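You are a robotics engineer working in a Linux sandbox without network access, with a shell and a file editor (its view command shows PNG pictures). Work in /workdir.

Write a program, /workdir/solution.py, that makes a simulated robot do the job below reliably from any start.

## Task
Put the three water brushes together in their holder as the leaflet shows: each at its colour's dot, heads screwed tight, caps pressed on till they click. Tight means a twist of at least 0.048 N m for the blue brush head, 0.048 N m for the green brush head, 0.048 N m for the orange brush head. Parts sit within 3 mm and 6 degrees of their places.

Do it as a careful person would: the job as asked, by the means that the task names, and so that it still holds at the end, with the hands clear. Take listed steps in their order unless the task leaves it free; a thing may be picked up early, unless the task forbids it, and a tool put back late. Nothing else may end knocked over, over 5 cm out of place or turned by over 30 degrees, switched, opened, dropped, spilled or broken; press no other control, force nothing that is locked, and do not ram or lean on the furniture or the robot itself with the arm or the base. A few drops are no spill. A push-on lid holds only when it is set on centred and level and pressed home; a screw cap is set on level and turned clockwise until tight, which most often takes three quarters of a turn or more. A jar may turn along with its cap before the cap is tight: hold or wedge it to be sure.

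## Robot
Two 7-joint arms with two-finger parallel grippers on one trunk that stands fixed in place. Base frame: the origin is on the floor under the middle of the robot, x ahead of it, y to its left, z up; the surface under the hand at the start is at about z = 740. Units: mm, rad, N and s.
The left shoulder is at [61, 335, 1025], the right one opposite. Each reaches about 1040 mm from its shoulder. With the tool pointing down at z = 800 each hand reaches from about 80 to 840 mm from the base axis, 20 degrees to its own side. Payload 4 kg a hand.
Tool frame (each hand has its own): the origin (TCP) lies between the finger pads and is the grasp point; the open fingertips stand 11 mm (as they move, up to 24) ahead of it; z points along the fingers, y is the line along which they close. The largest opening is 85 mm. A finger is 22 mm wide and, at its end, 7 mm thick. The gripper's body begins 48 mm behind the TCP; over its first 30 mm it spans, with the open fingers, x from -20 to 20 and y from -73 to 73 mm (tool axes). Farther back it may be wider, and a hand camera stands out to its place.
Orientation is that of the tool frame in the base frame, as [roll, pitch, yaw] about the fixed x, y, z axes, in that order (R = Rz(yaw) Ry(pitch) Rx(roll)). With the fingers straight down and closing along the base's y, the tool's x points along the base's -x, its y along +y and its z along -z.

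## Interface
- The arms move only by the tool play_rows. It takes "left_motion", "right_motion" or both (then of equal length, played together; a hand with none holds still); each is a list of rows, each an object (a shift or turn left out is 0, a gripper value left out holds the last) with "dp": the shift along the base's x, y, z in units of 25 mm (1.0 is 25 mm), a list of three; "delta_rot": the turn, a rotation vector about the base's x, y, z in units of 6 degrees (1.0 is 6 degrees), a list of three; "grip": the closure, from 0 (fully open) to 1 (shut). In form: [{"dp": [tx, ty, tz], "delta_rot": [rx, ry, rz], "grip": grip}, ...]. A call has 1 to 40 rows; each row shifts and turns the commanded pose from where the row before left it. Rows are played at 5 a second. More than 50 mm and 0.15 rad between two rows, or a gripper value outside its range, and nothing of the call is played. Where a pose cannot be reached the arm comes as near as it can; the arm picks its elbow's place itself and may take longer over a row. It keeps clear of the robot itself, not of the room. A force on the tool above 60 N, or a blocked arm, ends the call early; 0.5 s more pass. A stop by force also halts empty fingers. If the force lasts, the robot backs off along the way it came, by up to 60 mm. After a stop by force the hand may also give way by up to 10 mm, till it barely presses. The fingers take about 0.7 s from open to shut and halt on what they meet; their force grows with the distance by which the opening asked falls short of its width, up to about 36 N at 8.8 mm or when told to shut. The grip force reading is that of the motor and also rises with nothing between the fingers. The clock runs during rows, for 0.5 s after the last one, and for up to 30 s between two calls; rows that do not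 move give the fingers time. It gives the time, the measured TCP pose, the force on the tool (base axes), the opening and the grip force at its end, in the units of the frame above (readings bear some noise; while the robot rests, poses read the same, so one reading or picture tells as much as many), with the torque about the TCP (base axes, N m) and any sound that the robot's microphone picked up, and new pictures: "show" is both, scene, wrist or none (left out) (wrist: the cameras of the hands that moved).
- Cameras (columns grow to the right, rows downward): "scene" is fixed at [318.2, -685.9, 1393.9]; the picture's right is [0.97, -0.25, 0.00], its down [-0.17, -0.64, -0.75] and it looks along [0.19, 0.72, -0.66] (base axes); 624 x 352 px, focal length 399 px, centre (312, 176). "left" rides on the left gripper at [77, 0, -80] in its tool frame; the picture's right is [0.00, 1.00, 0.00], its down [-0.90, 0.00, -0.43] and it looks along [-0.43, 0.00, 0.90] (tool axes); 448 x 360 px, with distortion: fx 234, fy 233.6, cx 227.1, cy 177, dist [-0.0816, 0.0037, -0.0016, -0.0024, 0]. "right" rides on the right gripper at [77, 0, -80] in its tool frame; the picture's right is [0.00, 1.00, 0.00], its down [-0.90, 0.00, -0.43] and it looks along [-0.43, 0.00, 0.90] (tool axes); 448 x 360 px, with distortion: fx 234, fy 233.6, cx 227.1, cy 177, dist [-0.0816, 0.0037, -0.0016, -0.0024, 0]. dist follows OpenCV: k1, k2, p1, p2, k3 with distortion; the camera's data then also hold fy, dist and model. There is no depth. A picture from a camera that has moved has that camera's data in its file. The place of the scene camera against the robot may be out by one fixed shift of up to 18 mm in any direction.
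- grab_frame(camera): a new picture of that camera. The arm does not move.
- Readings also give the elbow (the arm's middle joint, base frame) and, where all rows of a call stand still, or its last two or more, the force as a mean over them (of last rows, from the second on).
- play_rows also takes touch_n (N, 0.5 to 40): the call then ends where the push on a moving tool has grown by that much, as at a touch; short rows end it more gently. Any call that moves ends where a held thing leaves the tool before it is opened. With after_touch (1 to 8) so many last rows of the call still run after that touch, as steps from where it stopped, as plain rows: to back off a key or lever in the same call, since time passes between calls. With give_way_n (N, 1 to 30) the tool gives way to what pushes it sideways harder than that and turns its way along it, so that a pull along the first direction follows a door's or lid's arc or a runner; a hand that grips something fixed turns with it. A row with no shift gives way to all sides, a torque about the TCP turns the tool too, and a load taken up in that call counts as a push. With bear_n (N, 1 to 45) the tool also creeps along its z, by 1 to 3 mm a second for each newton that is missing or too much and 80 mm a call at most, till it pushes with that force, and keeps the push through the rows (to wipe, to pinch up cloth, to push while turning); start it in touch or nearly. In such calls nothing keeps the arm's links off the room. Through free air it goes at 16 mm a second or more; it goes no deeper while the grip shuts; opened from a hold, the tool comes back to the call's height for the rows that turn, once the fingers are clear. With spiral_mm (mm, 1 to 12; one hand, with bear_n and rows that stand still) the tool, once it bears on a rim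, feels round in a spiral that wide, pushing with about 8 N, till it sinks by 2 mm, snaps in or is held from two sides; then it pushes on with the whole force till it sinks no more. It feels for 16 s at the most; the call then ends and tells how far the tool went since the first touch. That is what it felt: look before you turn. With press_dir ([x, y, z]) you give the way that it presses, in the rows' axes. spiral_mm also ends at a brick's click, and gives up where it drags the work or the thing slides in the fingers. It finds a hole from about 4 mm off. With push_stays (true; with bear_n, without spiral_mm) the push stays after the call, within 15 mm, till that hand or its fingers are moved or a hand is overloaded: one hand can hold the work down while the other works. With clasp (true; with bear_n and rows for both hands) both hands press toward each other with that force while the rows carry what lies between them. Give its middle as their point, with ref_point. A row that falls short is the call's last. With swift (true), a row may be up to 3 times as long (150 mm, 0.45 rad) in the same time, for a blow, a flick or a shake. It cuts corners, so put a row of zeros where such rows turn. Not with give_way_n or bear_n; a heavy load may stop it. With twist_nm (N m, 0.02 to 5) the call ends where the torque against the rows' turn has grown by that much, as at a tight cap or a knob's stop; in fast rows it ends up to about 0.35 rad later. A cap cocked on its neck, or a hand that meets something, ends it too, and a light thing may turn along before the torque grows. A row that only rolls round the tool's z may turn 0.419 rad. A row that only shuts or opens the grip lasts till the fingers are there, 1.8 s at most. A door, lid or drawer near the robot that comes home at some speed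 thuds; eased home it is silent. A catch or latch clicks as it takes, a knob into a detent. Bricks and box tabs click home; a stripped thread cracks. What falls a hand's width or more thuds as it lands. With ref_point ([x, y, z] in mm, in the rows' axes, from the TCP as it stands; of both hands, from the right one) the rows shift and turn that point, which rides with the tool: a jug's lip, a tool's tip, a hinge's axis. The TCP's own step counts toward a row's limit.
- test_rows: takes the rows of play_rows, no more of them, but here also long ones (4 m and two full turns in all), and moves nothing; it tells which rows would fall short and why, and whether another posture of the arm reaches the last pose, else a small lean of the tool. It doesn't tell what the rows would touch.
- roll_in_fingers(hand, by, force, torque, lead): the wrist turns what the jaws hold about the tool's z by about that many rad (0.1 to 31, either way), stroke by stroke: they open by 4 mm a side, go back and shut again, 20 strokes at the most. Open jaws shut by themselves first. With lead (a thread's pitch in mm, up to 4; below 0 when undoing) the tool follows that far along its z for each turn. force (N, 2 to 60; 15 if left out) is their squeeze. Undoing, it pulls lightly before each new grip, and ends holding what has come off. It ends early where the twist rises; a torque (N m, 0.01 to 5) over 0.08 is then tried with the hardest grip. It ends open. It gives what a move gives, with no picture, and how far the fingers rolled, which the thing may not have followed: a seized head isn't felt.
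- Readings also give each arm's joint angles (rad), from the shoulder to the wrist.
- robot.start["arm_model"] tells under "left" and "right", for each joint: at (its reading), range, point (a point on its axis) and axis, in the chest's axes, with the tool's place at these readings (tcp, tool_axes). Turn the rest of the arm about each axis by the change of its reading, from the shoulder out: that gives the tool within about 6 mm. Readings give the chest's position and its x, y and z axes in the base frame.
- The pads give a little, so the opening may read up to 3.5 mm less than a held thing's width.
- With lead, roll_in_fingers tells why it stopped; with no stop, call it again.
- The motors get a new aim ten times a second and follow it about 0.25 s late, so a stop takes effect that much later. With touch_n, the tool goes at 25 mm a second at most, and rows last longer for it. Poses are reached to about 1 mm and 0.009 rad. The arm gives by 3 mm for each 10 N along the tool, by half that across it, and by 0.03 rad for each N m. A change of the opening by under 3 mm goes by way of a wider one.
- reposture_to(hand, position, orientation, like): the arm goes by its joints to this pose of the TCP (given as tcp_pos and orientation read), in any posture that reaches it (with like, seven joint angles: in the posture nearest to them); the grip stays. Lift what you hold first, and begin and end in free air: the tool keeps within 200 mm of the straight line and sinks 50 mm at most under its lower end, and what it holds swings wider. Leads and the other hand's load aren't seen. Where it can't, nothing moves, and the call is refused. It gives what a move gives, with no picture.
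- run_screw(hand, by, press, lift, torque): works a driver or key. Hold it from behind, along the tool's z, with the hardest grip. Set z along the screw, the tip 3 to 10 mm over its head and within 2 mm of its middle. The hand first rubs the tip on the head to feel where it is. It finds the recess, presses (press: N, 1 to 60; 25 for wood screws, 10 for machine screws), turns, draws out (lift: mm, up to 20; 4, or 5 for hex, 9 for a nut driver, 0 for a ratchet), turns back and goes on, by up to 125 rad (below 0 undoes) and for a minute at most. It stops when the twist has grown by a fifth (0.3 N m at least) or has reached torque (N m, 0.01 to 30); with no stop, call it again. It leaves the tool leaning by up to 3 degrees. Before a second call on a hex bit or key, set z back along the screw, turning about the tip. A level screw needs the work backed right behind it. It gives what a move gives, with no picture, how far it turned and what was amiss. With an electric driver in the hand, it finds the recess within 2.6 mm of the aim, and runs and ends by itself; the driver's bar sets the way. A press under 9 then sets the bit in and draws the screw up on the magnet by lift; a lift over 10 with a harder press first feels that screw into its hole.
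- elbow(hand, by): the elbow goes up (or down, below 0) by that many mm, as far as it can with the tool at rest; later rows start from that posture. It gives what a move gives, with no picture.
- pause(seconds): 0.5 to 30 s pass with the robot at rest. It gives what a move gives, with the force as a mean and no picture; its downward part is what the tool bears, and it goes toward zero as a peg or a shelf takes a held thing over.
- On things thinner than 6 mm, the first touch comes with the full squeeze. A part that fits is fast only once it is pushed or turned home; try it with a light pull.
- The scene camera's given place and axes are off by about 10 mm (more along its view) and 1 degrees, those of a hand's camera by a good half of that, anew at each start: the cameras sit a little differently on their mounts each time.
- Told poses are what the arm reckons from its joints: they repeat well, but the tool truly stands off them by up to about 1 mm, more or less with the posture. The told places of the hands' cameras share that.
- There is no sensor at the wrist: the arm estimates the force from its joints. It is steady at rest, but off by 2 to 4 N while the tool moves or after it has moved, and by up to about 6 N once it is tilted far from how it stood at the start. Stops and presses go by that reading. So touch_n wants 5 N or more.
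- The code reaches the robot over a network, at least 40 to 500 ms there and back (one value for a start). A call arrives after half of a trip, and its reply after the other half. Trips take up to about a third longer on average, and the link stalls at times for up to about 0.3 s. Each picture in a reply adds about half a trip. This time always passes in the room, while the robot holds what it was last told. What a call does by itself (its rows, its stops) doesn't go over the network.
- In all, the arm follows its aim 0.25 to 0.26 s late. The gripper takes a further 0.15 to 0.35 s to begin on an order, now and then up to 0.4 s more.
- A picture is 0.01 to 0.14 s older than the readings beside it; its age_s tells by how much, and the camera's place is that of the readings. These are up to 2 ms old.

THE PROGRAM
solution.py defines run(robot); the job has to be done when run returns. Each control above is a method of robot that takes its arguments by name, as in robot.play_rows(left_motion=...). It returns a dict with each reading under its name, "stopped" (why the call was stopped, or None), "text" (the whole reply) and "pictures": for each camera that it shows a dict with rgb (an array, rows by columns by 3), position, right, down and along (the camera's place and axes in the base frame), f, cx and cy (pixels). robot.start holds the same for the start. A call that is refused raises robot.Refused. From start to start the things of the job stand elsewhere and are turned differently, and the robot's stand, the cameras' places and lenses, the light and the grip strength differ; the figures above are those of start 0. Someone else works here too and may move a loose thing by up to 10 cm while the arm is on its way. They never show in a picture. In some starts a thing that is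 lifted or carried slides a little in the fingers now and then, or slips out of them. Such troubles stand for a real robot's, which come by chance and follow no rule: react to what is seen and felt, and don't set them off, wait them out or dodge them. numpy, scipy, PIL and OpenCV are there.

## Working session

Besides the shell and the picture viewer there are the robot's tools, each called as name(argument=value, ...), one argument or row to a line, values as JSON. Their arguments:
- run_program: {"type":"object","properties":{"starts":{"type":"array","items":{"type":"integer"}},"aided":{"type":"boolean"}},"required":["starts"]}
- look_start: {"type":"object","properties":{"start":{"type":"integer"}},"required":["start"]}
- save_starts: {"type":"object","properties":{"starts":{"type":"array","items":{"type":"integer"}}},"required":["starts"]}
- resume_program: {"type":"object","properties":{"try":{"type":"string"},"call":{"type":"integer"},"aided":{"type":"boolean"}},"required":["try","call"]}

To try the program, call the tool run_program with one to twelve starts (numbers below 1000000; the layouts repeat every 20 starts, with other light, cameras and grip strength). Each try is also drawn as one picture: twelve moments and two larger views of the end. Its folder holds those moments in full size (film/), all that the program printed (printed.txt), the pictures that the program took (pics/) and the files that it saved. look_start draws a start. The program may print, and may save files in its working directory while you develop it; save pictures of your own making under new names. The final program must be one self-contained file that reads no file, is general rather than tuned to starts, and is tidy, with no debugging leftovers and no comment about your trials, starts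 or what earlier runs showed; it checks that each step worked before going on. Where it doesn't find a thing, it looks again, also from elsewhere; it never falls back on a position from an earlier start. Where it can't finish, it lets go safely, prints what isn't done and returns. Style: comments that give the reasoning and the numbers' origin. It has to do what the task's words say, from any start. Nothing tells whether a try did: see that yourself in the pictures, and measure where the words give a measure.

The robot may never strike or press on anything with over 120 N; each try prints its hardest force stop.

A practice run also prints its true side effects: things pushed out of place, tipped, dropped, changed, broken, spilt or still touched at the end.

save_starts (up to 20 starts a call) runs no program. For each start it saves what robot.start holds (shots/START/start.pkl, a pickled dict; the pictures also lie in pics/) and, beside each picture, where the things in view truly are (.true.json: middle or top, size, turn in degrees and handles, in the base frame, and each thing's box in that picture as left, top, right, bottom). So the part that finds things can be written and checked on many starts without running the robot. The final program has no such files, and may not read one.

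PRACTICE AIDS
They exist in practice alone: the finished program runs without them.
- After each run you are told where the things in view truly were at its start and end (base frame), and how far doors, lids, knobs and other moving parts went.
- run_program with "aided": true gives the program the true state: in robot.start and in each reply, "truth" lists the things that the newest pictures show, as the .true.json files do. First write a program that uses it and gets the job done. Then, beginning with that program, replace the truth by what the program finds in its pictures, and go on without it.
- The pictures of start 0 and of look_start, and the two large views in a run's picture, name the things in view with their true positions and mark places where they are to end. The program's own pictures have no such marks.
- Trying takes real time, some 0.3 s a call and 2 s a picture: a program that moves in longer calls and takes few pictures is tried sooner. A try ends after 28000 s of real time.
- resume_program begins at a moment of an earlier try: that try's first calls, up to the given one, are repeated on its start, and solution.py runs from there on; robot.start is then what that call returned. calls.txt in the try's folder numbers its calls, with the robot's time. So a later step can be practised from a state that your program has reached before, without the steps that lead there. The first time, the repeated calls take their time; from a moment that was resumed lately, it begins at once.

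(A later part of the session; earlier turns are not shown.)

```bash
cd /workdir; cat src/25_scene.py src/30_arm.py
```

```text
# ---------------------------------------------------------------------------- the scene

SURE = 0.7      # outline match that tells a part; a head taken for a cap gets about half
# How far a fit may shift (mm) and turn (rad) a part, in the part's own axes.
STANDING_SPREAD = (6.0, 6.0, 0.05, 0.001, 0.001, 1e-4)
LYING_SPREAD = (0.05, 6.0, 6.0, 0.2, 0.001, 1e-4)
FREE_SPREAD = (10.0, 10.0, 10.0, 0.4, 0.4, 1e-4)


def lying(middle, yaw, kind):
    """A lying part whose coloured middle is at `middle`; its x points down."""
    axes = about_z(yaw) @ about_y(90)
    return Pose(middle - MIDDLE[kind] * axes[:, 2], axes)


def is_standing(pose):
    return abs(pose.lean - 90) > 60


def upright(kind, pose):
    """A standing part's pose as if it stood on its foot; a cap looks the same either way."""
    return end_for_end(kind, pose) if pose.lean > 90 else pose


def beads(kind, pose):
    """A part as a row of balls, each as (x, y, z, radius)."""
    heights = np.linspace(4.0, LENGTH[kind] - 4.0, int(LENGTH[kind] / 8))
    rings = np.vstack(SHAPE[kind])
    return np.c_[pose.along(heights), np.interp(heights, rings[:, 0], rings[:, 1]) + 0.5]


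def rim_points(xs, ys, z):
    x, y = (np.arange(low, high + 1, 6.0) for low, high in (xs, ys))
    return ([(a, b, z, 0.0) for a in x for b in ys] + [(a, b, z, 0.0) for a in xs for b in y])


# Edges and small things that a box of the hand could meet between its corners. The edges count
# from 4 mm down, because fingertips may pass close over them.
FIXED_BEADS = np.array(
    rim_points(BOARD_X, BOARD_Y, -HOLDER_HIGH - 4.0)
    + rim_points(*((-half, half) for half in HOLDER_HALF), -4.0)
    + [(x, y, z - HOLDER_HIGH, 5.0) for x, y in PEGS + BRACKETS for z in (4.0, PEG_HIGH - 4.0)])


class Scene:
    """Where the holder and the parts are believed to be, and what the hands must keep clear of."""

    def __init__(self):
        self.holder = self.slot = None
        self.parts = [Part(kind, colour) for kind in KINDS for colour in COLOURS]

    def part(self, kind, colour):
        return self.parts[KINDS.index(kind) * len(COLOURS) + COLOURS.index(colour)]

    def seat(self, kind, colour):
        return self.holder * Pose([0.0, self.slot[colour], SEAT[kind]])

    def filled(self):
        return [colour for colour in COLOURS if self.part("barrel", colour).done]

    def move_holder(self, pose):
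        """Take a new pose for the holder, level; what is mounted goes with it."""
        pose = Pose(pose.p, about_z(heading(pose.R[:, 0])))
        for part in self.parts:
            if part.done:
                part.pose = pose * self.holder.inverse() * part.pose
        self.holder = pose

    def level(self, points):
        """The height of the table, the board or the holder under each point."""
        x, y, _ = np.moveaxis(self.holder.local(points), -1, 0)
        board = (x > BOARD_X[0]) & (x < BOARD_X[1]) & (y > BOARD_Y[0]) & (y < BOARD_Y[1])
        holder = (np.abs(x) < HOLDER_HALF[0]) & (np.abs(y) < HOLDER_HALF[1])
        return self.holder.p[2] - HOLDER_HIGH * ~holder - BOARD_THICK * ~board

    def over_backdrop(self, points):
        """Each point's height over what stands behind the board; a wall ends the table on the left.

        The baskets begin 10 mm behind the board, with rims a little above the holder's top; the
        leaflet, 420 mm wide, leans back from 60 mm behind it, up to 215 mm above the holder's top.
        """
        x, y, z = np.moveaxis(self.holder.local(points), -1, 0)
        back = x - BOARD_X[1]
        baskets = np.where(back > 10.0, np.minimum(13.0 + 0.6 * (back - 10.0), 70.0), -1000.0)
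        leaflet = np.where(np.abs(y) < 230.0, np.minimum(-52.0 + 2.2 * (back - 50.0), 225.0), -1000.0)
        return z - np.where(y > 600.0, 1000.0, np.maximum(baskets, leaflet))

    def behind_wood(self, eye, points):
        """Which points the holder or the board hides from the eye."""
        start, ray = self.holder.local(eye), (points - eye) @ self.holder.R + 1e-9
        hidden = np.zeros(len(points), bool)
        for low, high in (((-HOLDER_HALF[0], -HOLDER_HALF[1], -60), (*HOLDER_HALF, 0.0)),
                          ((BOARD_X[0], BOARD_Y[0], -60), (BOARD_X[1], BOARD_Y[1], -HOLDER_HIGH))):
            near, far = np.sort([(low - start) / ray, (high - start) / ray], axis=0)
            enters = near.max(axis=1)
            # Up to 3 mm of wood in the way is put down to error, so that feet still show.
            hidden |= (enters < far.min(axis=1)) & ((1 - enters) * np.linalg.norm(ray, axis=1) > 3.0)
        return hidden

    def obstacles(self, skip):
        fixed = np.c_[self.holder.at(FIXED_BEADS[:, :3]), FIXED_BEADS[:, 3]]
        return np.vstack([fixed] + [beads(part.kind, part.pose) for part in self.parts
                                    if part is not skip and part.pose is not None])

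    def hand_gaps(self, tools, opening, skip=None):
        """The hand's least gap to things, and its least height over the level, at these poses."""
        boxes, balls = gripper_boxes(opening), self.obstacles(skip)
        corners = box_corners(boxes).reshape(-1, 3)
        gap = height = 100.0
        for tool in tools:
            points = tool.at(corners)
            height = min(height, (points[:, 2] - self.level(points)).min())
            gap = min(gap, self.over_backdrop(points).min())
            near = balls[np.all((balls[:, :3] > points.min(0) - 40) & (balls[:, :3] < points.max(0) + 40), 1)]
            if len(near):
                local = tool.local(near[:, :3])[:, None]
                outside = np.maximum(boxes[:, 0] - local, local - boxes[:, 1]).clip(0)
                gap = min(gap, (np.linalg.norm(outside, axis=2).min(axis=1) - near[:, 3]).min())
        return gap, height

    def part_gaps(self, part, poses):
        """The same for a part at these poses."""
        own = np.vstack([beads(part.kind, pose) for pose in poses])
        balls = self.obstacles(part)
        gaps = cdist(own[:, :3], balls[:, :3]) - own[:, 3:] - balls[:, 3]
        return (min(gaps.min(), self.over_backdrop(own[:, :3]).min()),
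                (own[:, 2] - own[:, 3] - self.level(own[:, :3])).min())

    def in_view(self, part, eye):
        """Whether both ends of the part's coloured body would show to a camera at `eye`."""
        ends = part.pose.along(np.array([0.2, 1.8]) * MIDDLE[part.kind])
        rays, balls = np.linspace(ends, eye, 25).reshape(-1, 3), self.obstacles(part)
        balls = balls[cdist(balls[:, :3], beads(part.kind, part.pose)[:, :3]).min(axis=1) > 7]   # not its peg
        return not self.behind_wood(eye, ends).any() and (cdist(rays, balls[:, :3]) - balls[:, 3]).min() > 3

    def free_spots(self, part, room):
        """Points on the board with that much room all round, the nearest to the part first."""
        spots = self.holder.at([(x, y, -HOLDER_HIGH) for x in range(-150, 71, 20) for y in range(-340, 341, 20)])
        spots = spots[cdist(spots[:, :2], self.obstacles(part)[:, :2]).min(axis=1) > room]
        chosen = []
        for spot in sorted(spots, key=lambda spot: np.linalg.norm(spot[:2] - part.pose.p[:2])):
            if all(np.linalg.norm(spot - other) > 70 for other in chosen):
                chosen.append(spot)
        return chosen

    def rested(self, kind, pose):
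        """The pose set down exactly, if it nearly stands or lies on a level; else as it is."""
        middle = pose.along(MIDDLE[kind])
        if pose.lean < 4 and abs(pose.p[2] - self.level(pose.p)) < 3:
            return Pose([*pose.p[:2], self.level(pose.p)], about_z(heading(pose.R[:, 0])))
        height = self.level(middle) + LYING_AXIS[kind]
        if abs(pose.lean - 90) < 4 and abs(middle[2] - height) < 3:
            return lying(np.r_[middle[:2], height], heading(pose.axis), kind)
        return pose

    def refit(self, sights, pose):
        """The pose fitted with its height and lean kept, which one picture is enough for."""
        pose = self.rested(sights[0].kind, pose)
        return fit_part(sights, pose, STANDING_SPREAD if is_standing(pose) else LYING_SPREAD)

    def guesses(self, colour, sights):
        """Poses, standing or lying on each level, that would make a blob of the part's colour."""
        kind, top = sights[0].kind, self.holder.p[2]
        for sight in sights:
            view = sight.view
            for blob in view.blobs(colour, 30):
                blob = blob[sight.hidden[np.int32(blob[:, 1]), np.int32(blob[:, 0])] == 0]
                if len(blob) < 30:
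                    continue
                for level in (top - HOLDER_HIGH - BOARD_THICK, top - HOLDER_HIGH, top):
                    foot = view.on_level(blob[::2], level + MIDDLE[kind]).mean(axis=0) - MIDDLE[kind] * UP
                    spots = view.on_level(blob[::2], level + LYING_AXIS[kind])
                    middle = spots.mean(axis=0)
                    yaw = heading(np.linalg.eigh(np.cov(spots[:, :2].T))[1][:, 1])
                    if self.may_rest(foot, level):
                        yield Pose(foot, self.holder.R)
                    if self.may_rest(middle, level):
                        yield lying(middle, yaw, kind)
                        if kind == "head":
                            yield lying(middle, yaw + 180, kind)
        for place in COLOURS if kind == "barrel" else [colour]:
            yield self.seat(kind, place)

    def may_rest(self, point, level):
        """Whether that level is at hand there, on the part of the table that is not built over."""
        x, y, _ = self.holder.local(point)
        around = point + 4.0 * np.array([(1, 1, 0), (1, -1, 0), (-1, 1, 0), (-1, -1, 0)])
        return -230 < x < 205 and abs(y) < 650 and np.any(np.abs(self.level(around) - level) < 1)

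    def best_fits(self, sights, guesses):
        """The most promising of the guesses, fitted, each with its match; the best comes first."""
        tried = []
        for guess in sorted(guesses, key=lambda pose: -match(sights, pose, slack=1.0)):
            if len(tried) < 8 and not any(
                    np.linalg.norm(guess.p - t.p) < 8 and angle_between(guess.axis, t.axis) < 15 for t in tried):
                tried.append(guess)
        fits = [self.refit(sights, guess) for guess in tried]
        return sorted(((pose, match(sights, pose)) for pose in fits), key=lambda fit: -fit[1])

    def rival_match(self, sights, pose):
        """How well a head would match in a cap's place, or a cap in a head's."""
        kind = sights[0].kind
        if kind == "barrel":
            return 0.0
        other, middle = "cap" if kind == "head" else "head", pose.along(MIDDLE[kind])
        guesses = [lying(middle, heading(sign * pose.axis), other) for sign in (1, -1)]
        if is_standing(pose):
            guesses = [upright(kind, pose)]
        return self.best_fits([sight.taken_for(other) for sight in sights], guesses)[0][1]

    def search(self, part, views):
        """Look for a part anywhere in the pictures; gives its pose or None."""
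        sights = [Sight(self, view, part) for view in views]

        def showing(pose):
            return sum(sight.share(pose) > 0.6 for sight in sights)

        def holds(pose, least):
            score = match(sights, pose)
            return score >= least and score > self.rival_match(sights, pose)

        fits = [pose for pose, _ in self.best_fits(sights, self.guesses(part.colour, sights)) if showing(pose)]
        # A part that leans on something has all its freedoms, so it takes two views and a closer match.
        leaning = (fit_part(sights, pose, FREE_SPREAD, (12, 7, 3, 2))
                   for pose in fits[:4] if not is_standing(pose) and showing(pose) > 1)
        pose = next((pose for pose in fits if holds(pose, SURE)), None) or next(
            (pose for pose in leaning if self.part_gaps(part, [pose])[1] > -4 and holds(pose, SURE + 0.1)), None)
        if pose is not None and part.kind == "barrel" and not is_standing(pose) and neck_sign(sights, pose) < 0:
            return end_for_end(part.kind, pose)
        return pose


# ---------------------------------------------------------------------------- the arms
# A stance is the tool's (x, y, z, yaw, tilt), as tool_pose takes them.

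ROW_SHIFT, ROW_TURN = 40.0, 7.5    # a row may have 50 mm and 8.6 degrees
HEADROOM = 60.0                    # moves across pass over a standing head (52 mm), seen or not
HAND_GAP, LOAD_GAP = 15.0, 28.0    # on the way; a load gets more, since it may slide out a little
FEEL_PACE = 3.0                    # mm a row when feeling: a stop acts a row late, 3 mm are 10 N
TOUCH = 6.0                        # N; the force reading is off by up to 4 N while the tool moves


def tool_at(stance):
    return tool_pose(stance[:3], *stance[3:])


def lifted(stance, by):
    return stance + [0.0, 0.0, by, 0.0, 0.0]


def placing(local, point, yaw, tilt):
    """The stance that brings a point given in the tool's frame to `point`."""
    return np.r_[point - tool_pose(np.zeros(3), yaw, tilt).at(local), yaw, tilt]


def steps(corners, shift, swing):
    """Stances from the first corner (left out) to the last, at most so many mm and degrees apart."""
    found = []
    for a, b in zip(corners, corners[1:]):
        count = max(np.linalg.norm(b[:3] - a[:3]) / shift, np.linalg.norm(b[3:] - a[3:]) / swing, 1)
        found += list(np.linspace(a, b, 1 + int(np.ceil(count)))[1:])
    return found


def rows_along(tool, stances, swing):
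    """Rows for play_rows, in its units of 25 mm and 6 degrees; a wider turn than `swing` is split."""
    rows = []
    for stance in stances:
        aim = tool_at(stance)
        rotvec = np.degrees(Rotation.from_matrix(aim.R @ tool.R.T).as_rotvec())
        count = 1 + int(np.linalg.norm(rotvec) / swing)
        rows += [{"dp": ((aim.p - tool.p) / 25 / count).tolist(),
                  "delta_rot": (rotvec / 6 / count).tolist()}] * count
        tool = aim
    return rows


class Load:
    """A part in the fingers, with its pose in the tool's frame."""

    def __init__(self, part, tool):
        held = tool.inverse() * part.pose
        # Closing, the fingers draw the part into their middle plane.
        tilt = np.degrees(np.arctan2(held.axis[0], held.axis[2]))
        self.part, self.held = part, Pose(held.p * [1, 0, 1], about_y(tilt))
        self.upright_tilt = wrap(180.0 - tilt)     # the tool's tilt that stands it on its foot
        self.width = self.foot_offset = None       # as read and seen when it was taken


class Arm:
    def __init__(self, robot, name, scene):
        self.robot, self.name, self.scene = robot, name, scene
        self.side = 1 if name == "left" else -1
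        self.lens, self.holder, self.load = Lens(), None, None
        start = robot.start
        model = start["arm_model"][name]
        chain = np.vstack([np.array(model["point"])[[1, 3, 5]], model["tcp"]])
        self.shoulder = Pose(start["chest position"], np.transpose(start["chest axes"])).at(chain[0])
        self.upper, self.fore, self.hand = np.linalg.norm(np.diff(chain, axis=0), axis=1)
        self.stance = np.zeros(5)
        self.read(start)

    def read(self, reply):
        name = self.name
        self.tool = Pose(reply[f"{name}_tcp_pos"],
                         Rotation.from_euler("xyz", reply[f"{name}_orientation"]).as_matrix())
        self.stance = self.near(np.r_[self.tool.p, yaw_and_tilt(self.tool)])
        self.opening = reply[f"{name}_grip_width"]
        self.roll = np.degrees(reply[f"{name}_joint angles"][6])
        if self.load:
            part = self.load.part
            part.pose = self.tool * self.load.held
            if "held thing left" in reply["text"] or self.opening < 3:
                self.load = None
                part.lose()
                raise Trouble(f"the {part.name} slipped out of the fingers")
        return reply

    def look(self):
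        picture = self.robot.grab_frame(camera=self.name)["pictures"][self.name]
        return View(picture, self.lens, self.tool, self.opening)

    def play(self, rows, **options):
        for first in range(0, len(rows), 40):
            reply = self.read(self.robot.play_rows(**{f"{self.name}_motion": rows[first:first + 40]}, **options))
            if reply["stopped"]:
                break
        return reply

    def set_opening(self, opening):
        self.play([{"grip": 1 - opening / FULL_OPENING}])

    def near(self, stance):
        """The same stance, with its yaw within half a turn of the present one."""
        return np.r_[stance[:3], self.stance[3] + wrap(stance[3] - self.stance[3]), stance[4]]

    def follow(self, corners, pace=ROW_SHIFT):
        """Go through the corners, with a row of rest at each so that none is cut."""
        corners = [self.stance] + [corner for corner in corners for _ in range(2)]
        reply = self.play(rows_along(self.tool, steps(corners, pace, ROW_TURN), 8.4))
        self.stance[3] += 360.0 * round((corners[-1][3] - self.stance[3]) / 360.0)
        miss = np.abs(corners[-1] - self.stance)
        if reply["stopped"] or miss[:3].max() > 4 or miss[3:].max() > 3:
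            raise Trouble(f"the {self.name} arm did not get where it was sent")

    def rise(self, by):
        self.follow([lifted(self.stance, by)], pace=20.0)

    def centre(self, stance):
        """Settle on a stance near by. The arm sticks and slips, so each step goes 70 % of the way."""
        for _ in range(5):
            miss = self.near(stance) - self.stance
            if np.linalg.norm(miss[:2]) < 0.35 and abs(miss[2]) < 0.7:
                break
            share = 1.0 if np.linalg.norm(miss[:3]) > 2 else 0.7
            self.follow([self.stance + share * miss], pace=10.0)

    def feel(self, stance, force=TOUCH, pace=FEEL_PACE):
        """Go toward a stance until something is felt; gives what was heard on the way.

        The reading's own error can end a call too, so a touch counts once it is felt twice.
        """
        heard, touched_at = "", None
        for _ in range(6):
            corners = [self.stance, self.near(stance)]
            reply = self.play(rows_along(self.tool, steps(corners, pace, ROW_TURN), 8.4) + [{}], touch_n=force)
            heard += str(reply.get("heard", ""))
            if not reply["stopped"] or touched_at is not None and np.linalg.norm(self.tool.p - touched_at) < 1:
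                break
            touched_at = self.tool.p
        return heard

    def posture(self, stance):
        """How near a stance takes the arm to its limits (1 is at one), and the wrist's roll there.

        The elbow rests about 15 degrees outward of straight up, and can swing from there. The
        limits are those of arm_model: elbow straight or folded, wrist bent by 117 degrees or
        rolled by 175. A straight wrist is awkward too, since two of its joints then line up.
        """
        tool = tool_at(stance)
        span = tool.along(-self.hand) - self.shoulder
        far, line = np.linalg.norm(span), unit(span)
        along = min(self.upper, (far ** 2 + self.upper ** 2 - self.fore ** 2) / (2 * far))
        up, swing = unit(UP - line * line[2]), np.array([15.0, 0.0, 30.0, -15.0, 45.0, 60.0])
        aside = (np.outer(np.cos(np.radians(swing)), up)
                 + np.outer(np.sin(np.radians(swing)), self.side * np.cross(up, line)))
        elbows = self.shoulder + along * line + np.sqrt(self.upper ** 2 - along ** 2) * aside
        back = unit(tool.local(elbows) + [0.0, 0.0, self.hand])
        bend = np.degrees(np.arccos(-back[:, 2]))
        roll = np.degrees(np.arctan2(self.side * back[:, 1], -back[:, 0]))
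        wrist = np.max([(bend - 85) / 30, (25 - bend) / 40, (np.abs(roll) - 110) / 65, np.abs(swing - 15) / 75], 0)
        return max(wrist.min(), (far - (self.upper + self.fore - 135)) / 130, (350 - far) / 100), roll[0]

    def yaw_for(self, point, roll):
        """The yaw that gives the wrist that roll, with the fingers down over a point."""
        return self.side * (self.posture(np.r_[point, 0.0, 0.0])[1] - roll)

    def clear_way(self, start, goal, opening, load):
        """The corners of the lowest clear way, straight up, across and straight down; or None."""
        def room(stances):
            tools = [tool_at(stance) for stance in stances]
            gap, height = self.scene.hand_gaps(tools, opening, load and load.part)
            if load:
                load_gap, load_height = self.scene.part_gaps(load.part, [tool * load.held for tool in tools])
                gap, height = min(gap, load_gap - LOAD_GAP + HAND_GAP), min(height, load_height)
            return gap, height

        ends = [lifted(end, max(0.0, HEADROOM - room([end])[1])) for end in (start, goal)]
        for floor in self.scene.holder.p[2] + np.arange(50.0, 360.0, 25.0):
            a, b = (lifted(end, max(0.0, floor - end[2])) for end in ends)
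            gap, height = room([a] + steps([a, b], 15.0, 8.0))
            if gap > HAND_GAP and height > HEADROOM - 3:
                return [a, b, goal]
        return None

    def ways(self, start, roll, goal, opening, load):
        """Clear ways to the goal, each with the roll that it ends with; the least wound first."""
        ends = []
        for turns in (-360.0, 0.0, 360.0):
            end = np.r_[goal[:3], start[3] + wrap(goal[3] - start[3]) + turns, goal[4]]
            rolls = [self.posture(stance)[1] for stance in [start] + steps([start, end], 150.0, 40.0)]
            end_roll = roll + wrap(np.diff(rolls)).sum()
            ends.append((max(abs(end_roll), 165.0) + 0.05 * abs(end[3] - start[3]), end_roll, end))
        for _, end_roll, end in sorted(ends, key=lambda entry: entry[0])[:2]:
            corners = self.clear_way(start, end, opening, load)
            if corners:
                yield corners, end_roll

    def reaches(self, corners):
        rows = rows_along(self.tool, steps([self.stance] + corners, 300.0, 45.0), 60.0)
        try:
            return "every row is in reach" in self.robot.test_rows(**{f"{self.name}_motion": rows})["text"]
        except self.robot.Refused:       # too long a way for one test
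            return False

    def travel(self, goal, opening=None, beyond=0.0):
        """Go to a stance by a clear way, from which the tool can still go `beyond` mm down.

        The fingers take the new opening at the top of the way. Gives whether there was a way.
        """
        widest = max(self.opening, opening or 0.0)
        for corners, _ in self.ways(self.stance, self.roll, goal, widest, self.load):
            if self.reaches(corners + [lifted(corners[-1], -beyond)]):
                corners = [b for a, b in zip([self.stance] + corners, corners) if np.abs(a - b).max() > 0.5]
                if opening and abs(opening - self.opening) > 3:
                    if corners and np.allclose(corners[0][:2], self.stance[:2]):
                        self.follow([corners.pop(0)])
                    self.set_opening(opening)
                if corners:
                    self.follow(corners)
                return True
        return False

    def unwind(self):
        """Go back to the posture of the start, from which every turn of the wrist is open again."""
        start, name = self.robot.start, self.name
        self.rise(max(0.0, start[f"{name}_tcp_pos"][2] - self.stance[2]))
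        self.read(self.robot.reposture_to(hand=name, position=start[f"{name}_tcp_pos"],
                                          orientation=start[f"{name}_orientation"],
                                          like=start[f"{name}_joint angles"]))
```

```bash
cd /workdir; cat src/40_plan.py src/50_job.py
```

```text
# ---------------------------------------------------------------------------- plans

HOVER = 65.0              # over the grip, for the look before the fingers go down
OPENINGS = (30.0, 22.0)   # the narrow one is for crowded places
TOP_GRIP = {"head": 5.0, "cap": 8.0}      # from above, the fingertips end this far short of the foot
# A lying part is taken at a slant, so that a quarter turn of the wrist can stand it up. The pads
# meet it this far from its middle toward the hand, which leaves its foot free.
SLANTS, SLANT_GRIP = (60.0, 50.0, 40.0, 30.0), {"barrel": 14.0, "head": 2.0, "cap": 5.0}
MOST_TILT = 62.0          # beyond it the camera's stalk or the plug comes down to the board
TIP_ROOM = 2.0            # between the fingertips and what the part lies on
# What a part is put on reaches this far over its seat: hole's rim, barrel's neck, head's bristles.
ENTRY = {"barrel": HOLE_DEEP, "head": 9.0, "cap": 34.0}

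Plan = collections.namedtuple("Plan", "cost arm grip opening purpose goal")


def side_grip(kind, pose, yaw, tilt):
    """A grip from the part's side, with the fingertips as far past its axis as a lying part allows."""
    tool = tool_pose(np.zeros(3), yaw, tilt)
    lengthwise = tool.axis @ pose.axis
    across = unit(tool.axis - lengthwise * pose.axis)
    # At a slant, it is one corner of the fingertips that leads.
    leading = PAD_HALF * np.sign(tool.R[:, 0] @ across) if tilt else 0.0
    height = MIDDLE[kind] - (SLANT_GRIP[kind] * np.sign(lengthwise) if tilt else 0.0)
    return placing([leading, 0.0, FINGERTIP], pose.along(height) + (LYING_AXIS[kind] - TIP_ROOM) * across, yaw, tilt)


def grips(kind, pose, cramped):
    """Stances in which a part might be taken, each with a charge for being unusual.

    In a cramped place the hand may lean away, stand off centre, or take a cap above the height
    of the board's edge and the brackets.
    """
    if not is_standing(pose):
        yaw = heading(pose.axis)
        turns = [(yaw, 0.0), (yaw + 180.0, 0.0), (yaw, 20.0), (yaw + 180.0, 20.0)] if cramped else [
            (yaw, tilt) for tilt in SLANTS]
        return [(abs(tilt - 45.0) / 60, side_grip(kind, pose, yaw, tilt)) for yaw, tilt in turns]
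    if kind == "barrel" or pose.lean > 90:
        return [(0.0, side_grip(kind, pose, yaw, -40.0)) for yaw in range(0, 360, 30)] if cramped else []
    variants = itertools.product((0.0, -20.0, -35.0, 20.0) if cramped else [0.0], (0.0, -5.0, 5.0) if cramped else [0.0],
                                 (0.0, 13.0) if kind == "cap" else [0.0], range(0, 360, 15))
    return [(abs(tilt) / 100 + abs(aside) / 20 + higher / 40,
             placing([aside, 0.0, FINGERTIP], pose.along(TOP_GRIP[kind] + higher + abs(tilt) / 10), yaw, tilt))
            for tilt, aside, higher, yaw in variants]


def moved_along(stance, before, after):
    """The stance that is to a part's new pose what `stance` was to its old one."""
    turned = 0.0 if is_standing(after) else wrap(heading(after.axis) - heading(before.axis))
    return np.r_[after.p + about_z(turned) @ (stance[:3] - before.p), stance[3] + turned, stance[4]]


def stance_cost(arm, stance, opening, part):
    """The arm's strain plus a charge for a tight fit; infinite if the stance will not do."""
    strain = arm.posture(stance)[0]
    if strain > 1:
        return np.inf
    gap, height = arm.scene.hand_gaps([tool_at(stance)], opening, part)
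    if gap < 1.0 or height < TIP_ROOM - 1:
        return np.inf
    return max(strain, 0.3) + 1.5 * ramp(-gap, -10.0, 0.0)


def grip_cost(arm, part, grip):
    """The cost of a grip with the opening that suits it; one that the camera cannot watch is dear."""
    cost, opening = min((stance_cost(arm, grip, opening, part) + 0.05 * (OPENINGS[0] - opening), opening)
                        for opening in OPENINGS)
    if np.isfinite(cost):
        eye = tool_at(grip).at(CAMERA)
        cost += sum(not arm.scene.in_view(part, eye + rise * UP) for rise in (0.0, HOVER))
    return cost, opening


def mounts(arm, load):
    """Stances that put the load on its seat, each with its cost."""
    part, tilt = load.part, load.upright_tilt
    seat = arm.scene.seat(part.kind, part.colour)
    if part.kind == "barrel":            # the hole is oblong, like the barrel
        yaws = heading(seat.R[:, 0]) + np.array([0.0, 180.0]) if abs(tilt) < MOST_TILT else []
    else:                                # screwing needs the wrist near the middle of its range
        rolls = range(-45, 46, 15) if part.kind == "head" else range(-120, 121, 20)
        in_line = abs(tilt) < 2 and abs(load.held.p[0]) < 2
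        yaws = [arm.yaw_for(seat.p, roll) for roll in rolls] if in_line else []
    for yaw in yaws:
        goal = placing(load.held.p, seat.p, yaw, tilt)
        yield stance_cost(arm, lifted(goal, ENTRY[part.kind] * (part.kind != "barrel")), OPENINGS[0], part), goal


def stands(arm, load):
    """The same for standing the load on a free spot of the board."""
    if load.part.kind != "barrel" and abs(load.upright_tilt) < MOST_TILT:
        for rank, spot in enumerate(arm.scene.free_spots(load.part, 35.0)[:4]):
            for yaw in range(0, 360, 30):
                goal = placing(load.held.p, spot, yaw, load.upright_tilt)
                yield stance_cost(arm, goal, OPENINGS[0], load.part) + 0.1 * rank, goal


def lays(arm, load, arms):
    """The same for laying it down; the cost includes that of the slanted grip that is to follow."""
    part, kind = load.part, load.part.kind
    tilt = min(wrap(load.upright_tilt + np.array([90.0, -90.0])), key=abs)
    for rank, spot in enumerate(arm.scene.free_spots(part, LENGTH[kind] / 2 + 20.0)[:6]):
        for yaw in range(0, 360, 30):
            goal = placing(load.held.along(MIDDLE[kind]), spot + LYING_AXIS[kind] * UP, yaw, tilt)
            cost = stance_cost(arm, goal, OPENINGS[0], part) + 0.1 * rank
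            if np.isfinite(cost) and abs(tilt) < MOST_TILT:
                pose = tool_at(goal) * load.held
                grip = side_grip(kind, pose, heading(pose.axis), 50.0)
                yield cost + min(stance_cost(other, grip, OPENINGS[0], part) for other in arms), goal


def goals(arm, load, purpose, arms, yaw):
    """The best stances for a purpose, with their costs; less turning from `yaw` is a little better."""
    found = {"mount": lambda: mounts(arm, load), "stand": lambda: stands(arm, load),
             "lay": lambda: lays(arm, load, arms)}[purpose]()
    found = [(cost + abs(wrap(goal[3] - yaw)) / 900, goal) for cost, goal in found if np.isfinite(cost)]
    return sorted(found, key=lambda entry: entry[0])[:3]


def plans(part, arms, busy):
    """Ways to bring a part nearer to its seat, the best first; the busy arm is preferred.

    A part that cannot be mounted as it is gripped is stood up, or else laid down more handily.
    """
    for cramped in (False, True):
        options = []
        for arm in arms:
            own = []
            for charge, grip in grips(part.kind, part.pose, cramped):
                cost, opening = grip_cost(arm, part, grip)
                cost += charge + 0.5 * (arm is not busy) + abs(wrap(grip[3] - arm.stance[3])) / 900
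                if np.isfinite(cost):
                    own.append((cost, arm, grip, opening))
            options += sorted(own, key=lambda option: option[0])[:5]
        for purpose in ("mount", "stand", "lay"):
            found = [Plan(cost + more, arm, grip, opening, purpose, goal) for cost, arm, grip, opening in options
                     for more, goal in goals(arm, Load(part, tool_at(grip)), purpose, arms, grip[3])[:2]]
            yield from sorted(found, key=lambda plan: plan.cost)[:8]


def plan_works(plan, part):
    """Whether the arm itself agrees that it can go through the whole plan from where it is."""
    arm, load = plan.arm, Load(part, tool_at(plan.grip))
    for there, roll in arm.ways(arm.stance, arm.roll, lifted(plan.grip, HOVER), max(arm.opening, plan.opening), None):
        grip = lifted(there[-1], -HOVER)
        for onward, _ in arm.ways(grip, roll, plan.goal, WIDTH[part.kind], load):
            if arm.reaches(there + [grip] + onward):
                return True
    return False


# ---------------------------------------------------------------------------- the job

# Wrist roll, tilt and distance of the views that show how a camera sits: rolling tells its
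# sideways place on the hand, tilting its place along the fingers. The last three are spares.
CALIBRATION = ((140, -30, 160), (140, 10, 200), (60, 0, 160), (-30, 0, 190), (-120, -20, 170),
               (-70, 0, 200), (20, 10, 200), (100, -15, 180))
# Spots (in the holder's frame) to look at when searching; a view spans about 400 x 250 mm.
SEARCH_SPOTS = [(x, y) for x in (-110.0, 50.0) for y in (-540.0, -350.0, -190.0, 0.0, 190.0, 350.0, 500.0)]
FIRST_LOOK = {"barrel": (-30.0, 250.0), "head": (-30.0, -270.0), "cap": (-30.0, -270.0)}
# How far over its seat a part's foot is first felt when it has gone in, and by how much that may
# differ: a head's thread begins 3 mm below the neck's rim, a cap stops 1.5 mm short of its snap.
FELT_AT = {"barrel": (0.0, 4.0), "head": (6.0, 1.7), "cap": (1.5, 3.0)}
# Aims along and across the camera's view; one picture tells the place along it less well.
AIMS = ((0.0, 0.0), (1.6, 0.0), (-1.6, 0.0), (0.0, 1.5), (0.0, -1.5), (3.2, 0.0), (-3.2, 0.0))
TIGHT_NM = 0.1            # twice the 0.048 N m that is asked for
THREAD_PITCH = 2.0
HOLE_PLAY = 13.0          # degrees that a barrel turns in its hole before it wedges
TRIES = 10                # for each part


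class Job:
    def __init__(self, robot):
        self.robot, self.scene = robot, Scene()
        self.arms = [Arm(robot, name, self.scene) for name in HANDS]
        self.busy = None         # the arm at work; the other one is parked
        self.views = []          # pictures taken since anything was last seen to move
        self.unfound = set()     # parts that a whole search did not turn up

    # ------------------------------------------------------------------------ getting ready

    def find_holder(self):
        """A first pose of the holder, from the start's pictures or else from high over the table."""
        def pictures():
            yield from (self.robot.start["pictures"][name] for name in (*HANDS, "scene"))
            for arm, (x, y) in itertools.product(self.arms, ((400.0, 180.0), (560.0, 180.0), (480.0, 380.0))):
                arm.follow([arm.near(np.array([x, arm.side * y, 1080.0, arm.side * 20.0, 0.0]))])
                yield from (self.robot.grab_frame(camera=name)["pictures"][name] for name in (arm.name, "scene"))

        for picture in pictures():
            found = spot_holder(View(picture, Lens(), None, None), TABLE_Z + BOARD_THICK + HOLDER_HIGH)
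            if found:
                self.scene.slot = found[1]
                return self.scene.move_holder(found[0])
        raise Trouble("the holder was not found")

    def park(self, arm):
        """High and to its own side, where the other arm has the whole board free."""
        y = np.clip(self.scene.holder.p[1] + arm.side * 470.0, -500.0, 500.0)
        point = np.array([380.0, y, self.scene.holder.p[2] + 260.0])
        rolls = np.clip(arm.roll, -110.0, 110.0), 0.0
        if not any(arm.travel(np.r_[point, arm.yaw_for(point, roll), 0.0]) for roll in rolls):
            raise Trouble(f"the {arm.name} arm found no way out")

    def use(self, arm):
        """Each arm reckons its place up to 1 mm off, so each goes by its own view of the holder."""
        if arm is not self.busy:
            self.park(next(other for other in self.arms if other is not arm))
            self.busy = arm
            if arm.holder is not None:
                self.scene.move_holder(arm.holder)

    def peer(self, arm, point, yaw, tilt, far):
        """A view of the point from that far, a little above the picture's middle; or None."""
        stance = placing([15.0, 0.0, far + CAMERA[2]], point, yaw, tilt)
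        if arm.posture(stance)[0] < 1:
            gap, height = self.scene.hand_gaps([tool_at(stance)], FULL_OPENING)
            if gap > HAND_GAP and height > 30 and arm.travel(stance, FULL_OPENING):
                return arm.look()
        return None

    def learn_camera(self, arm):
        self.use(arm)
        holder, sense = self.scene.holder, np.sign(arm.roll) or 1.0
        views, evidence = [], []
        for roll, tilt, far in CALIBRATION:
            view = self.peer(arm, holder.p, arm.yaw_for(holder.p, sense * roll), tilt, far)
            found = view and spot_holder(view, holder.p[2])
            if found and not views:
                learn_cast(view, found[0])
                found = spot_holder(view, holder.p[2])
            if found:
                views.append(view)
                evidence.append(found[2])
            if len(views) >= 5:
                fitted, worst = calibrate(views, evidence, holder)
                if worst < 1.5:
                    self.scene.move_holder(fitted)
                    arm.holder = self.scene.holder
                    return
        raise Trouble(f"the {arm.name} camera's views of the holder do not agree")

    # ------------------------------------------------------------------------ finding parts

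    def missing(self):
        return [part for part in self.scene.parts if part.pose is None and part not in self.unfound]

    def recognise(self, parts):
        for part in parts:
            if part.pose is None and self.views:
                part.pose = self.scene.search(part, self.views[-4:])

    def look(self, arm):
        """A view; loose parts near by that it shows to be gone are forgotten, and sought in it."""
        view = arm.look()
        gone = [part for part in self.scene.parts
                if part.pose is not None and not part.done and not (arm.load and arm.load.part is part)
                and np.linalg.norm(part.pose.p - view.camera.p) < 300
                and Sight(self.scene, view, part).has(part.pose) is False]
        for part in gone:
            part.lose()
        if gone:
            self.views = [view]
            self.recognise(gone)
        return view

    def find(self, parts):
        """Look over the table, outward from where the parts should be, until all are found.

        Two views from different sides come first, since one may mistake standing for lying.
        """
        holder, first = self.scene.holder, parts[0]
        near = np.array(FIRST_LOOK[first.kind] if first.last_seen is None else holder.local(first.last_seen)[:2])
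        near = np.clip(near, (-200.0, -560.0), (100.0, 500.0))
        spots = sorted(SEARCH_SPOTS, key=lambda s: np.linalg.norm(s - near) + 150.0 * (s[1] * near[1] < 0))
        for count, (x, y) in enumerate([near] + spots + spots):
            point = holder.at([x, y, -HOLDER_HIGH])
            arm = self.busy if abs(y) < 120 else self.arms[0 if y > 0 else 1]
            if arm.holder is None:
                continue
            self.use(arm)
            # The wrist swings to and fro between the views, so that each comes from a new side.
            rolls = (np.sign(arm.roll) or 1.0) * np.array([60, 130, 0] if abs(arm.roll) > 95 else [130, 60, 0])
            for roll in rolls * (1 if count <= len(spots) else -1):
                view = self.peer(arm, point, arm.yaw_for(point, roll), -12.0, 250.0)
                if view:
                    self.views.append(view)
                    break
            if count > 0:
                self.recognise(parts)
            if all(part.pose is not None for part in parts):
                return
        self.unfound.update(part for part in parts if part.pose is None)

    def check_mouth(self, cap):
        """Look along a lying cap from both ends to see which one is open."""
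        middle, yaw = cap.pose.along(MIDDLE["cap"]), heading(cap.pose.axis)
        self.use(min(self.arms, key=lambda arm: np.linalg.norm(arm.shoulder - middle) + 150 * (arm is not self.busy)))
        views = []
        for end in (0.0, 180.0):
            for aside, tilt in itertools.product((0.0, 25.0, -25.0), (-25.0, -12.0)):
                view = self.peer(self.busy, middle, yaw + end + aside, tilt, 170.0)
                if view:
                    views.append(view)
                    self.confirm(cap, view)
                    break
        if mouth_sign([Sight(self.scene, view, cap) for view in views], cap.pose) < 0:
            cap.pose = end_for_end("cap", cap.pose)

    def confirm(self, part, view):
        """Refine a loose part's pose in a close view, or find that it is not there."""
        if part.pose is not None:
            sights = [Sight(self.scene, view, part)]
            pose = self.scene.refit(sights, part.pose)
            if match(sights, pose) > max(SURE - 0.1, self.scene.rival_match(sights, pose) - 0.05):
                part.pose = pose
                return
        part.lose()
        self.views = [view]
        raise Trouble(f"the {part.name} is not where it was")

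    # ------------------------------------------------------------------------ handling parts

    def take(self, plan, part):
        arm, kind = plan.arm, part.kind
        if not arm.travel(lifted(plan.grip, HOVER), plan.opening, beyond=HOVER):
            raise Trouble(f"no way to the {part.name} was found")

        planned_at = part.pose

        def grip_after_a_look():
            self.confirm(part, self.look(arm))
            grip = arm.near(moved_along(plan.grip, planned_at, part.pose))
            if (np.linalg.norm(part.pose.p - planned_at.p) > 8
                    or self.scene.hand_gaps([tool_at(grip)], plan.opening, part)[0] < 0):
                raise Trouble(f"the way to the {part.name} has changed")
            return grip

        grip = grip_after_a_look()
        arm.centre(lifted(grip, HOVER))
        arm.feel(lifted(grip, 4.0), pace=5.0)
        grip = grip_after_a_look()
        arm.feel(grip)
        if arm.stance[2] > grip[2] + 2.5:
            raise Trouble(f"the fingers met something beside the {part.name}")
        arm.centre(np.r_[grip[:2], arm.stance[2], grip[3:]])
        arm.set_opening(0.0)
        # The pads give, so that a part may read up to 3.5 mm narrower than it is.
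        if not -3.5 < arm.opening - WIDTH[kind] < 1.5:
            arm.set_opening(plan.opening)
            raise Trouble(f"the fingers did not close on the {part.name}")
        arm.load = load = Load(part, arm.tool)
        part.pose, self.views = arm.tool * load.held, []
        load.width, load.foot_offset = arm.opening, Sight(self.scene, arm.look(), part).foot_offset(part.pose)

    def check_load(self, arm):
        """A view that shows the load still sitting as it was taken; the foot is seen to 1.5 px."""
        view, load = self.look(arm), arm.load
        offset = Sight(self.scene, view, load.part).foot_offset(load.part.pose)
        if offset is None or abs(offset - (load.foot_offset or 0.0)) > 2.5 or abs(arm.opening - load.width) > 1:
            raise Trouble(f"the {load.part.name} has slid in the fingers")
        return view

    def let_go(self, arm):
        part, arm.load = arm.load.part, None
        arm.set_opening(OPENINGS[0])
        self.views = []
        return part

    def put_down(self, arm, purposes):
        """Set the load on a free spot by touch, from high enough for one that has slid."""
        for purpose in purposes:
            for _, goal in goals(arm, arm.load, purpose, self.arms, arm.stance[3]):
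                if arm.travel(lifted(goal, 30.0), beyond=35.0):
                    arm.feel(lifted(goal, -5.0))
                    part = self.let_go(arm)
                    part.pose = self.scene.rested(part.kind, tool_at(goal) * Load(part, arm.tool).held)
                    return
        raise Trouble(f"no place was found to put the {arm.load.part.name} down")

    def seat_in_view(self, part, view):
        """The part's seat, with its place taken afresh from the holder or the part below."""
        scene = self.scene
        if part.kind == "barrel":
            holder, _, shares = fit_holder(view, scene.holder, scene.slot, scene.filled(),
                                           (3, 3, 0.5, 0.001, 0.001, 0.03))
            if (shares > 0.5).sum() < 2:
                raise Trouble("the holder is not where it was")
            return holder * Pose([0.0, scene.slot[part.colour], SEAT["barrel"]])
        below = scene.part(KINDS[KINDS.index(part.kind) - 1], part.colour)
        sights = [Sight(scene, view, below)]
        pose = fit_part(sights, scene.seat(below.kind, below.colour), STANDING_SPREAD)
        if match(sights, pose) < 0.5:
            raise Trouble(f"the {below.name} is not where it was put")
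        return pose.raised(SEAT[part.kind] - SEAT[below.kind])

    def mount(self, arm):
        load, part, kind = arm.load, arm.load.part, arm.load.part.kind
        over = ENTRY[kind] + LOAD_GAP + 2.0
        goal = next((goal for _, goal in goals(arm, load, "mount", self.arms, arm.stance[3])
                     if arm.travel(lifted(goal, over), beyond=over)), None)
        if goal is None:
            raise Trouble(f"no way to the seat of the {part.name} was found")
        seat = self.seat_in_view(part, self.check_load(arm))
        felt_at, leeway = FELT_AT[kind]
        for aim in AIMS:
            goal = placing(load.held.p, seat.p + about_z(goal[3]) @ [*aim, 0.0], *goal[3:])
            arm.centre(lifted(goal, max(arm.stance[2] - goal[2], ENTRY[kind] + 5.0)))
            arm.feel(lifted(goal, ENTRY[kind] + 5.0), pace=5.0)
            arm.centre(np.r_[goal[:2], arm.stance[2], goal[3:]])
            heard = arm.feel(lifted(goal, felt_at - leeway - 2.0))
            if abs(part.pose.p[2] - seat.p[2] - felt_at) < leeway:
                break
            arm.rise(goal[2] + ENTRY[kind] + 8.0 - arm.stance[2])
            self.check_load(arm)
        else:
            raise Trouble(f"the {part.name} does not go onto its seat")
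        if kind == "head":
            self.screw(arm)
        elif kind == "cap":
            self.press(arm, heard)
        else:
            self.let_go(arm)
        part.pose, part.done = seat, True
        arm.rise(ENTRY[kind] + 15.0)
        if Sight(self.scene, arm.look(), part).has(seat) is False:
            part.lose()
            raise Trouble(f"the {part.name} did not stay on its seat")

    def screw(self, arm):
        """Screw the head tight. The barrel turns along until it wedges, so it is turned back."""
        part, arm.load = arm.load.part, None
        rolled = 0.0
        for _ in range(3):
            reply = arm.read(self.robot.roll_in_fingers(hand=arm.name, by=22.0, force=15.0, torque=TIGHT_NM,
                                                        lead=THREAD_PITCH))
            rolled += reply["fingers rolled"]
            arm.set_opening(WIDTH["head"] - 5.0)
            if "rose to the torque" in reply["text"]:
                break
        else:
            raise Trouble(f"the {part.name} does not get tight")
        arm.follow([arm.stance + [0.0, 0.0, 0.0, HOLE_PLAY, 0.0]])
        arm.set_opening(OPENINGS[0])

    def press(self, arm, heard):
        """Press the cap until it is heard to click; that takes about 10 N."""
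        for force in (18.0, 25.0, 32.0):
            if not heard:
                heard = arm.play([{}] * 8, bear_n=force).get("heard", "")
        if not heard:
            raise Trouble(f"the {arm.load.part.name} does not click")
        self.let_go(arm)

    def recover(self):
        """After trouble: put down what is held, and bring the open fingers up from the work."""
        arm = self.busy
        if arm.load:
            self.put_down(arm, ("stand", "lay"))
        elif arm.opening < OPENINGS[1] - 2:
            arm.set_opening(OPENINGS[1])

    def advance(self, part):
        """One step that brings the part nearer to its seat."""
        if self.missing():
            self.find(self.missing())
        if part.pose is None:
            raise Trouble(f"the {part.name} was not found")
        if part.kind == "cap" and not is_standing(part.pose):
            self.check_mouth(part)
        for plan in plans(part, self.arms, self.busy):
            self.use(plan.arm)
            if plan_works(plan, part):
                self.take(plan, part)
                return self.mount(plan.arm) if plan.purpose == "mount" else self.put_down(plan.arm, [plan.purpose])
        self.busy.unwind()
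        raise Trouble(f"no grip on the {part.name} was found")

    def fit(self, part):
        for _ in range(TRIES):
            if part.done or part in self.unfound:
                return
            try:
                self.recover()
                self.advance(part)
            except (Trouble, self.robot.Refused) as trouble:
                print(f"Trying again: {trouble}.")

    def run(self):
        self.find_holder()
        for arm, kinds in zip(self.arms, (KINDS[:1], KINDS[1:])):
            self.learn_camera(arm)
            self.find([part for part in self.scene.parts if part.kind in kinds])
        for kind, colour in itertools.product(KINDS, COLOURS):
            if kind == "barrel" or self.scene.part(KINDS[KINDS.index(kind) - 1], colour).done:
                self.fit(self.scene.part(kind, colour))
        self.park(self.busy)


def run(robot):
    job = Job(robot)
    try:
        job.run()
    except (Trouble, robot.Refused) as trouble:
        print(f"Stopped: {trouble}.")
    undone = [part.name for part in job.scene.parts if not part.done]
    print(f"Not done: {', '.join(undone)}." if undone else "All three brushes are put together.")
```

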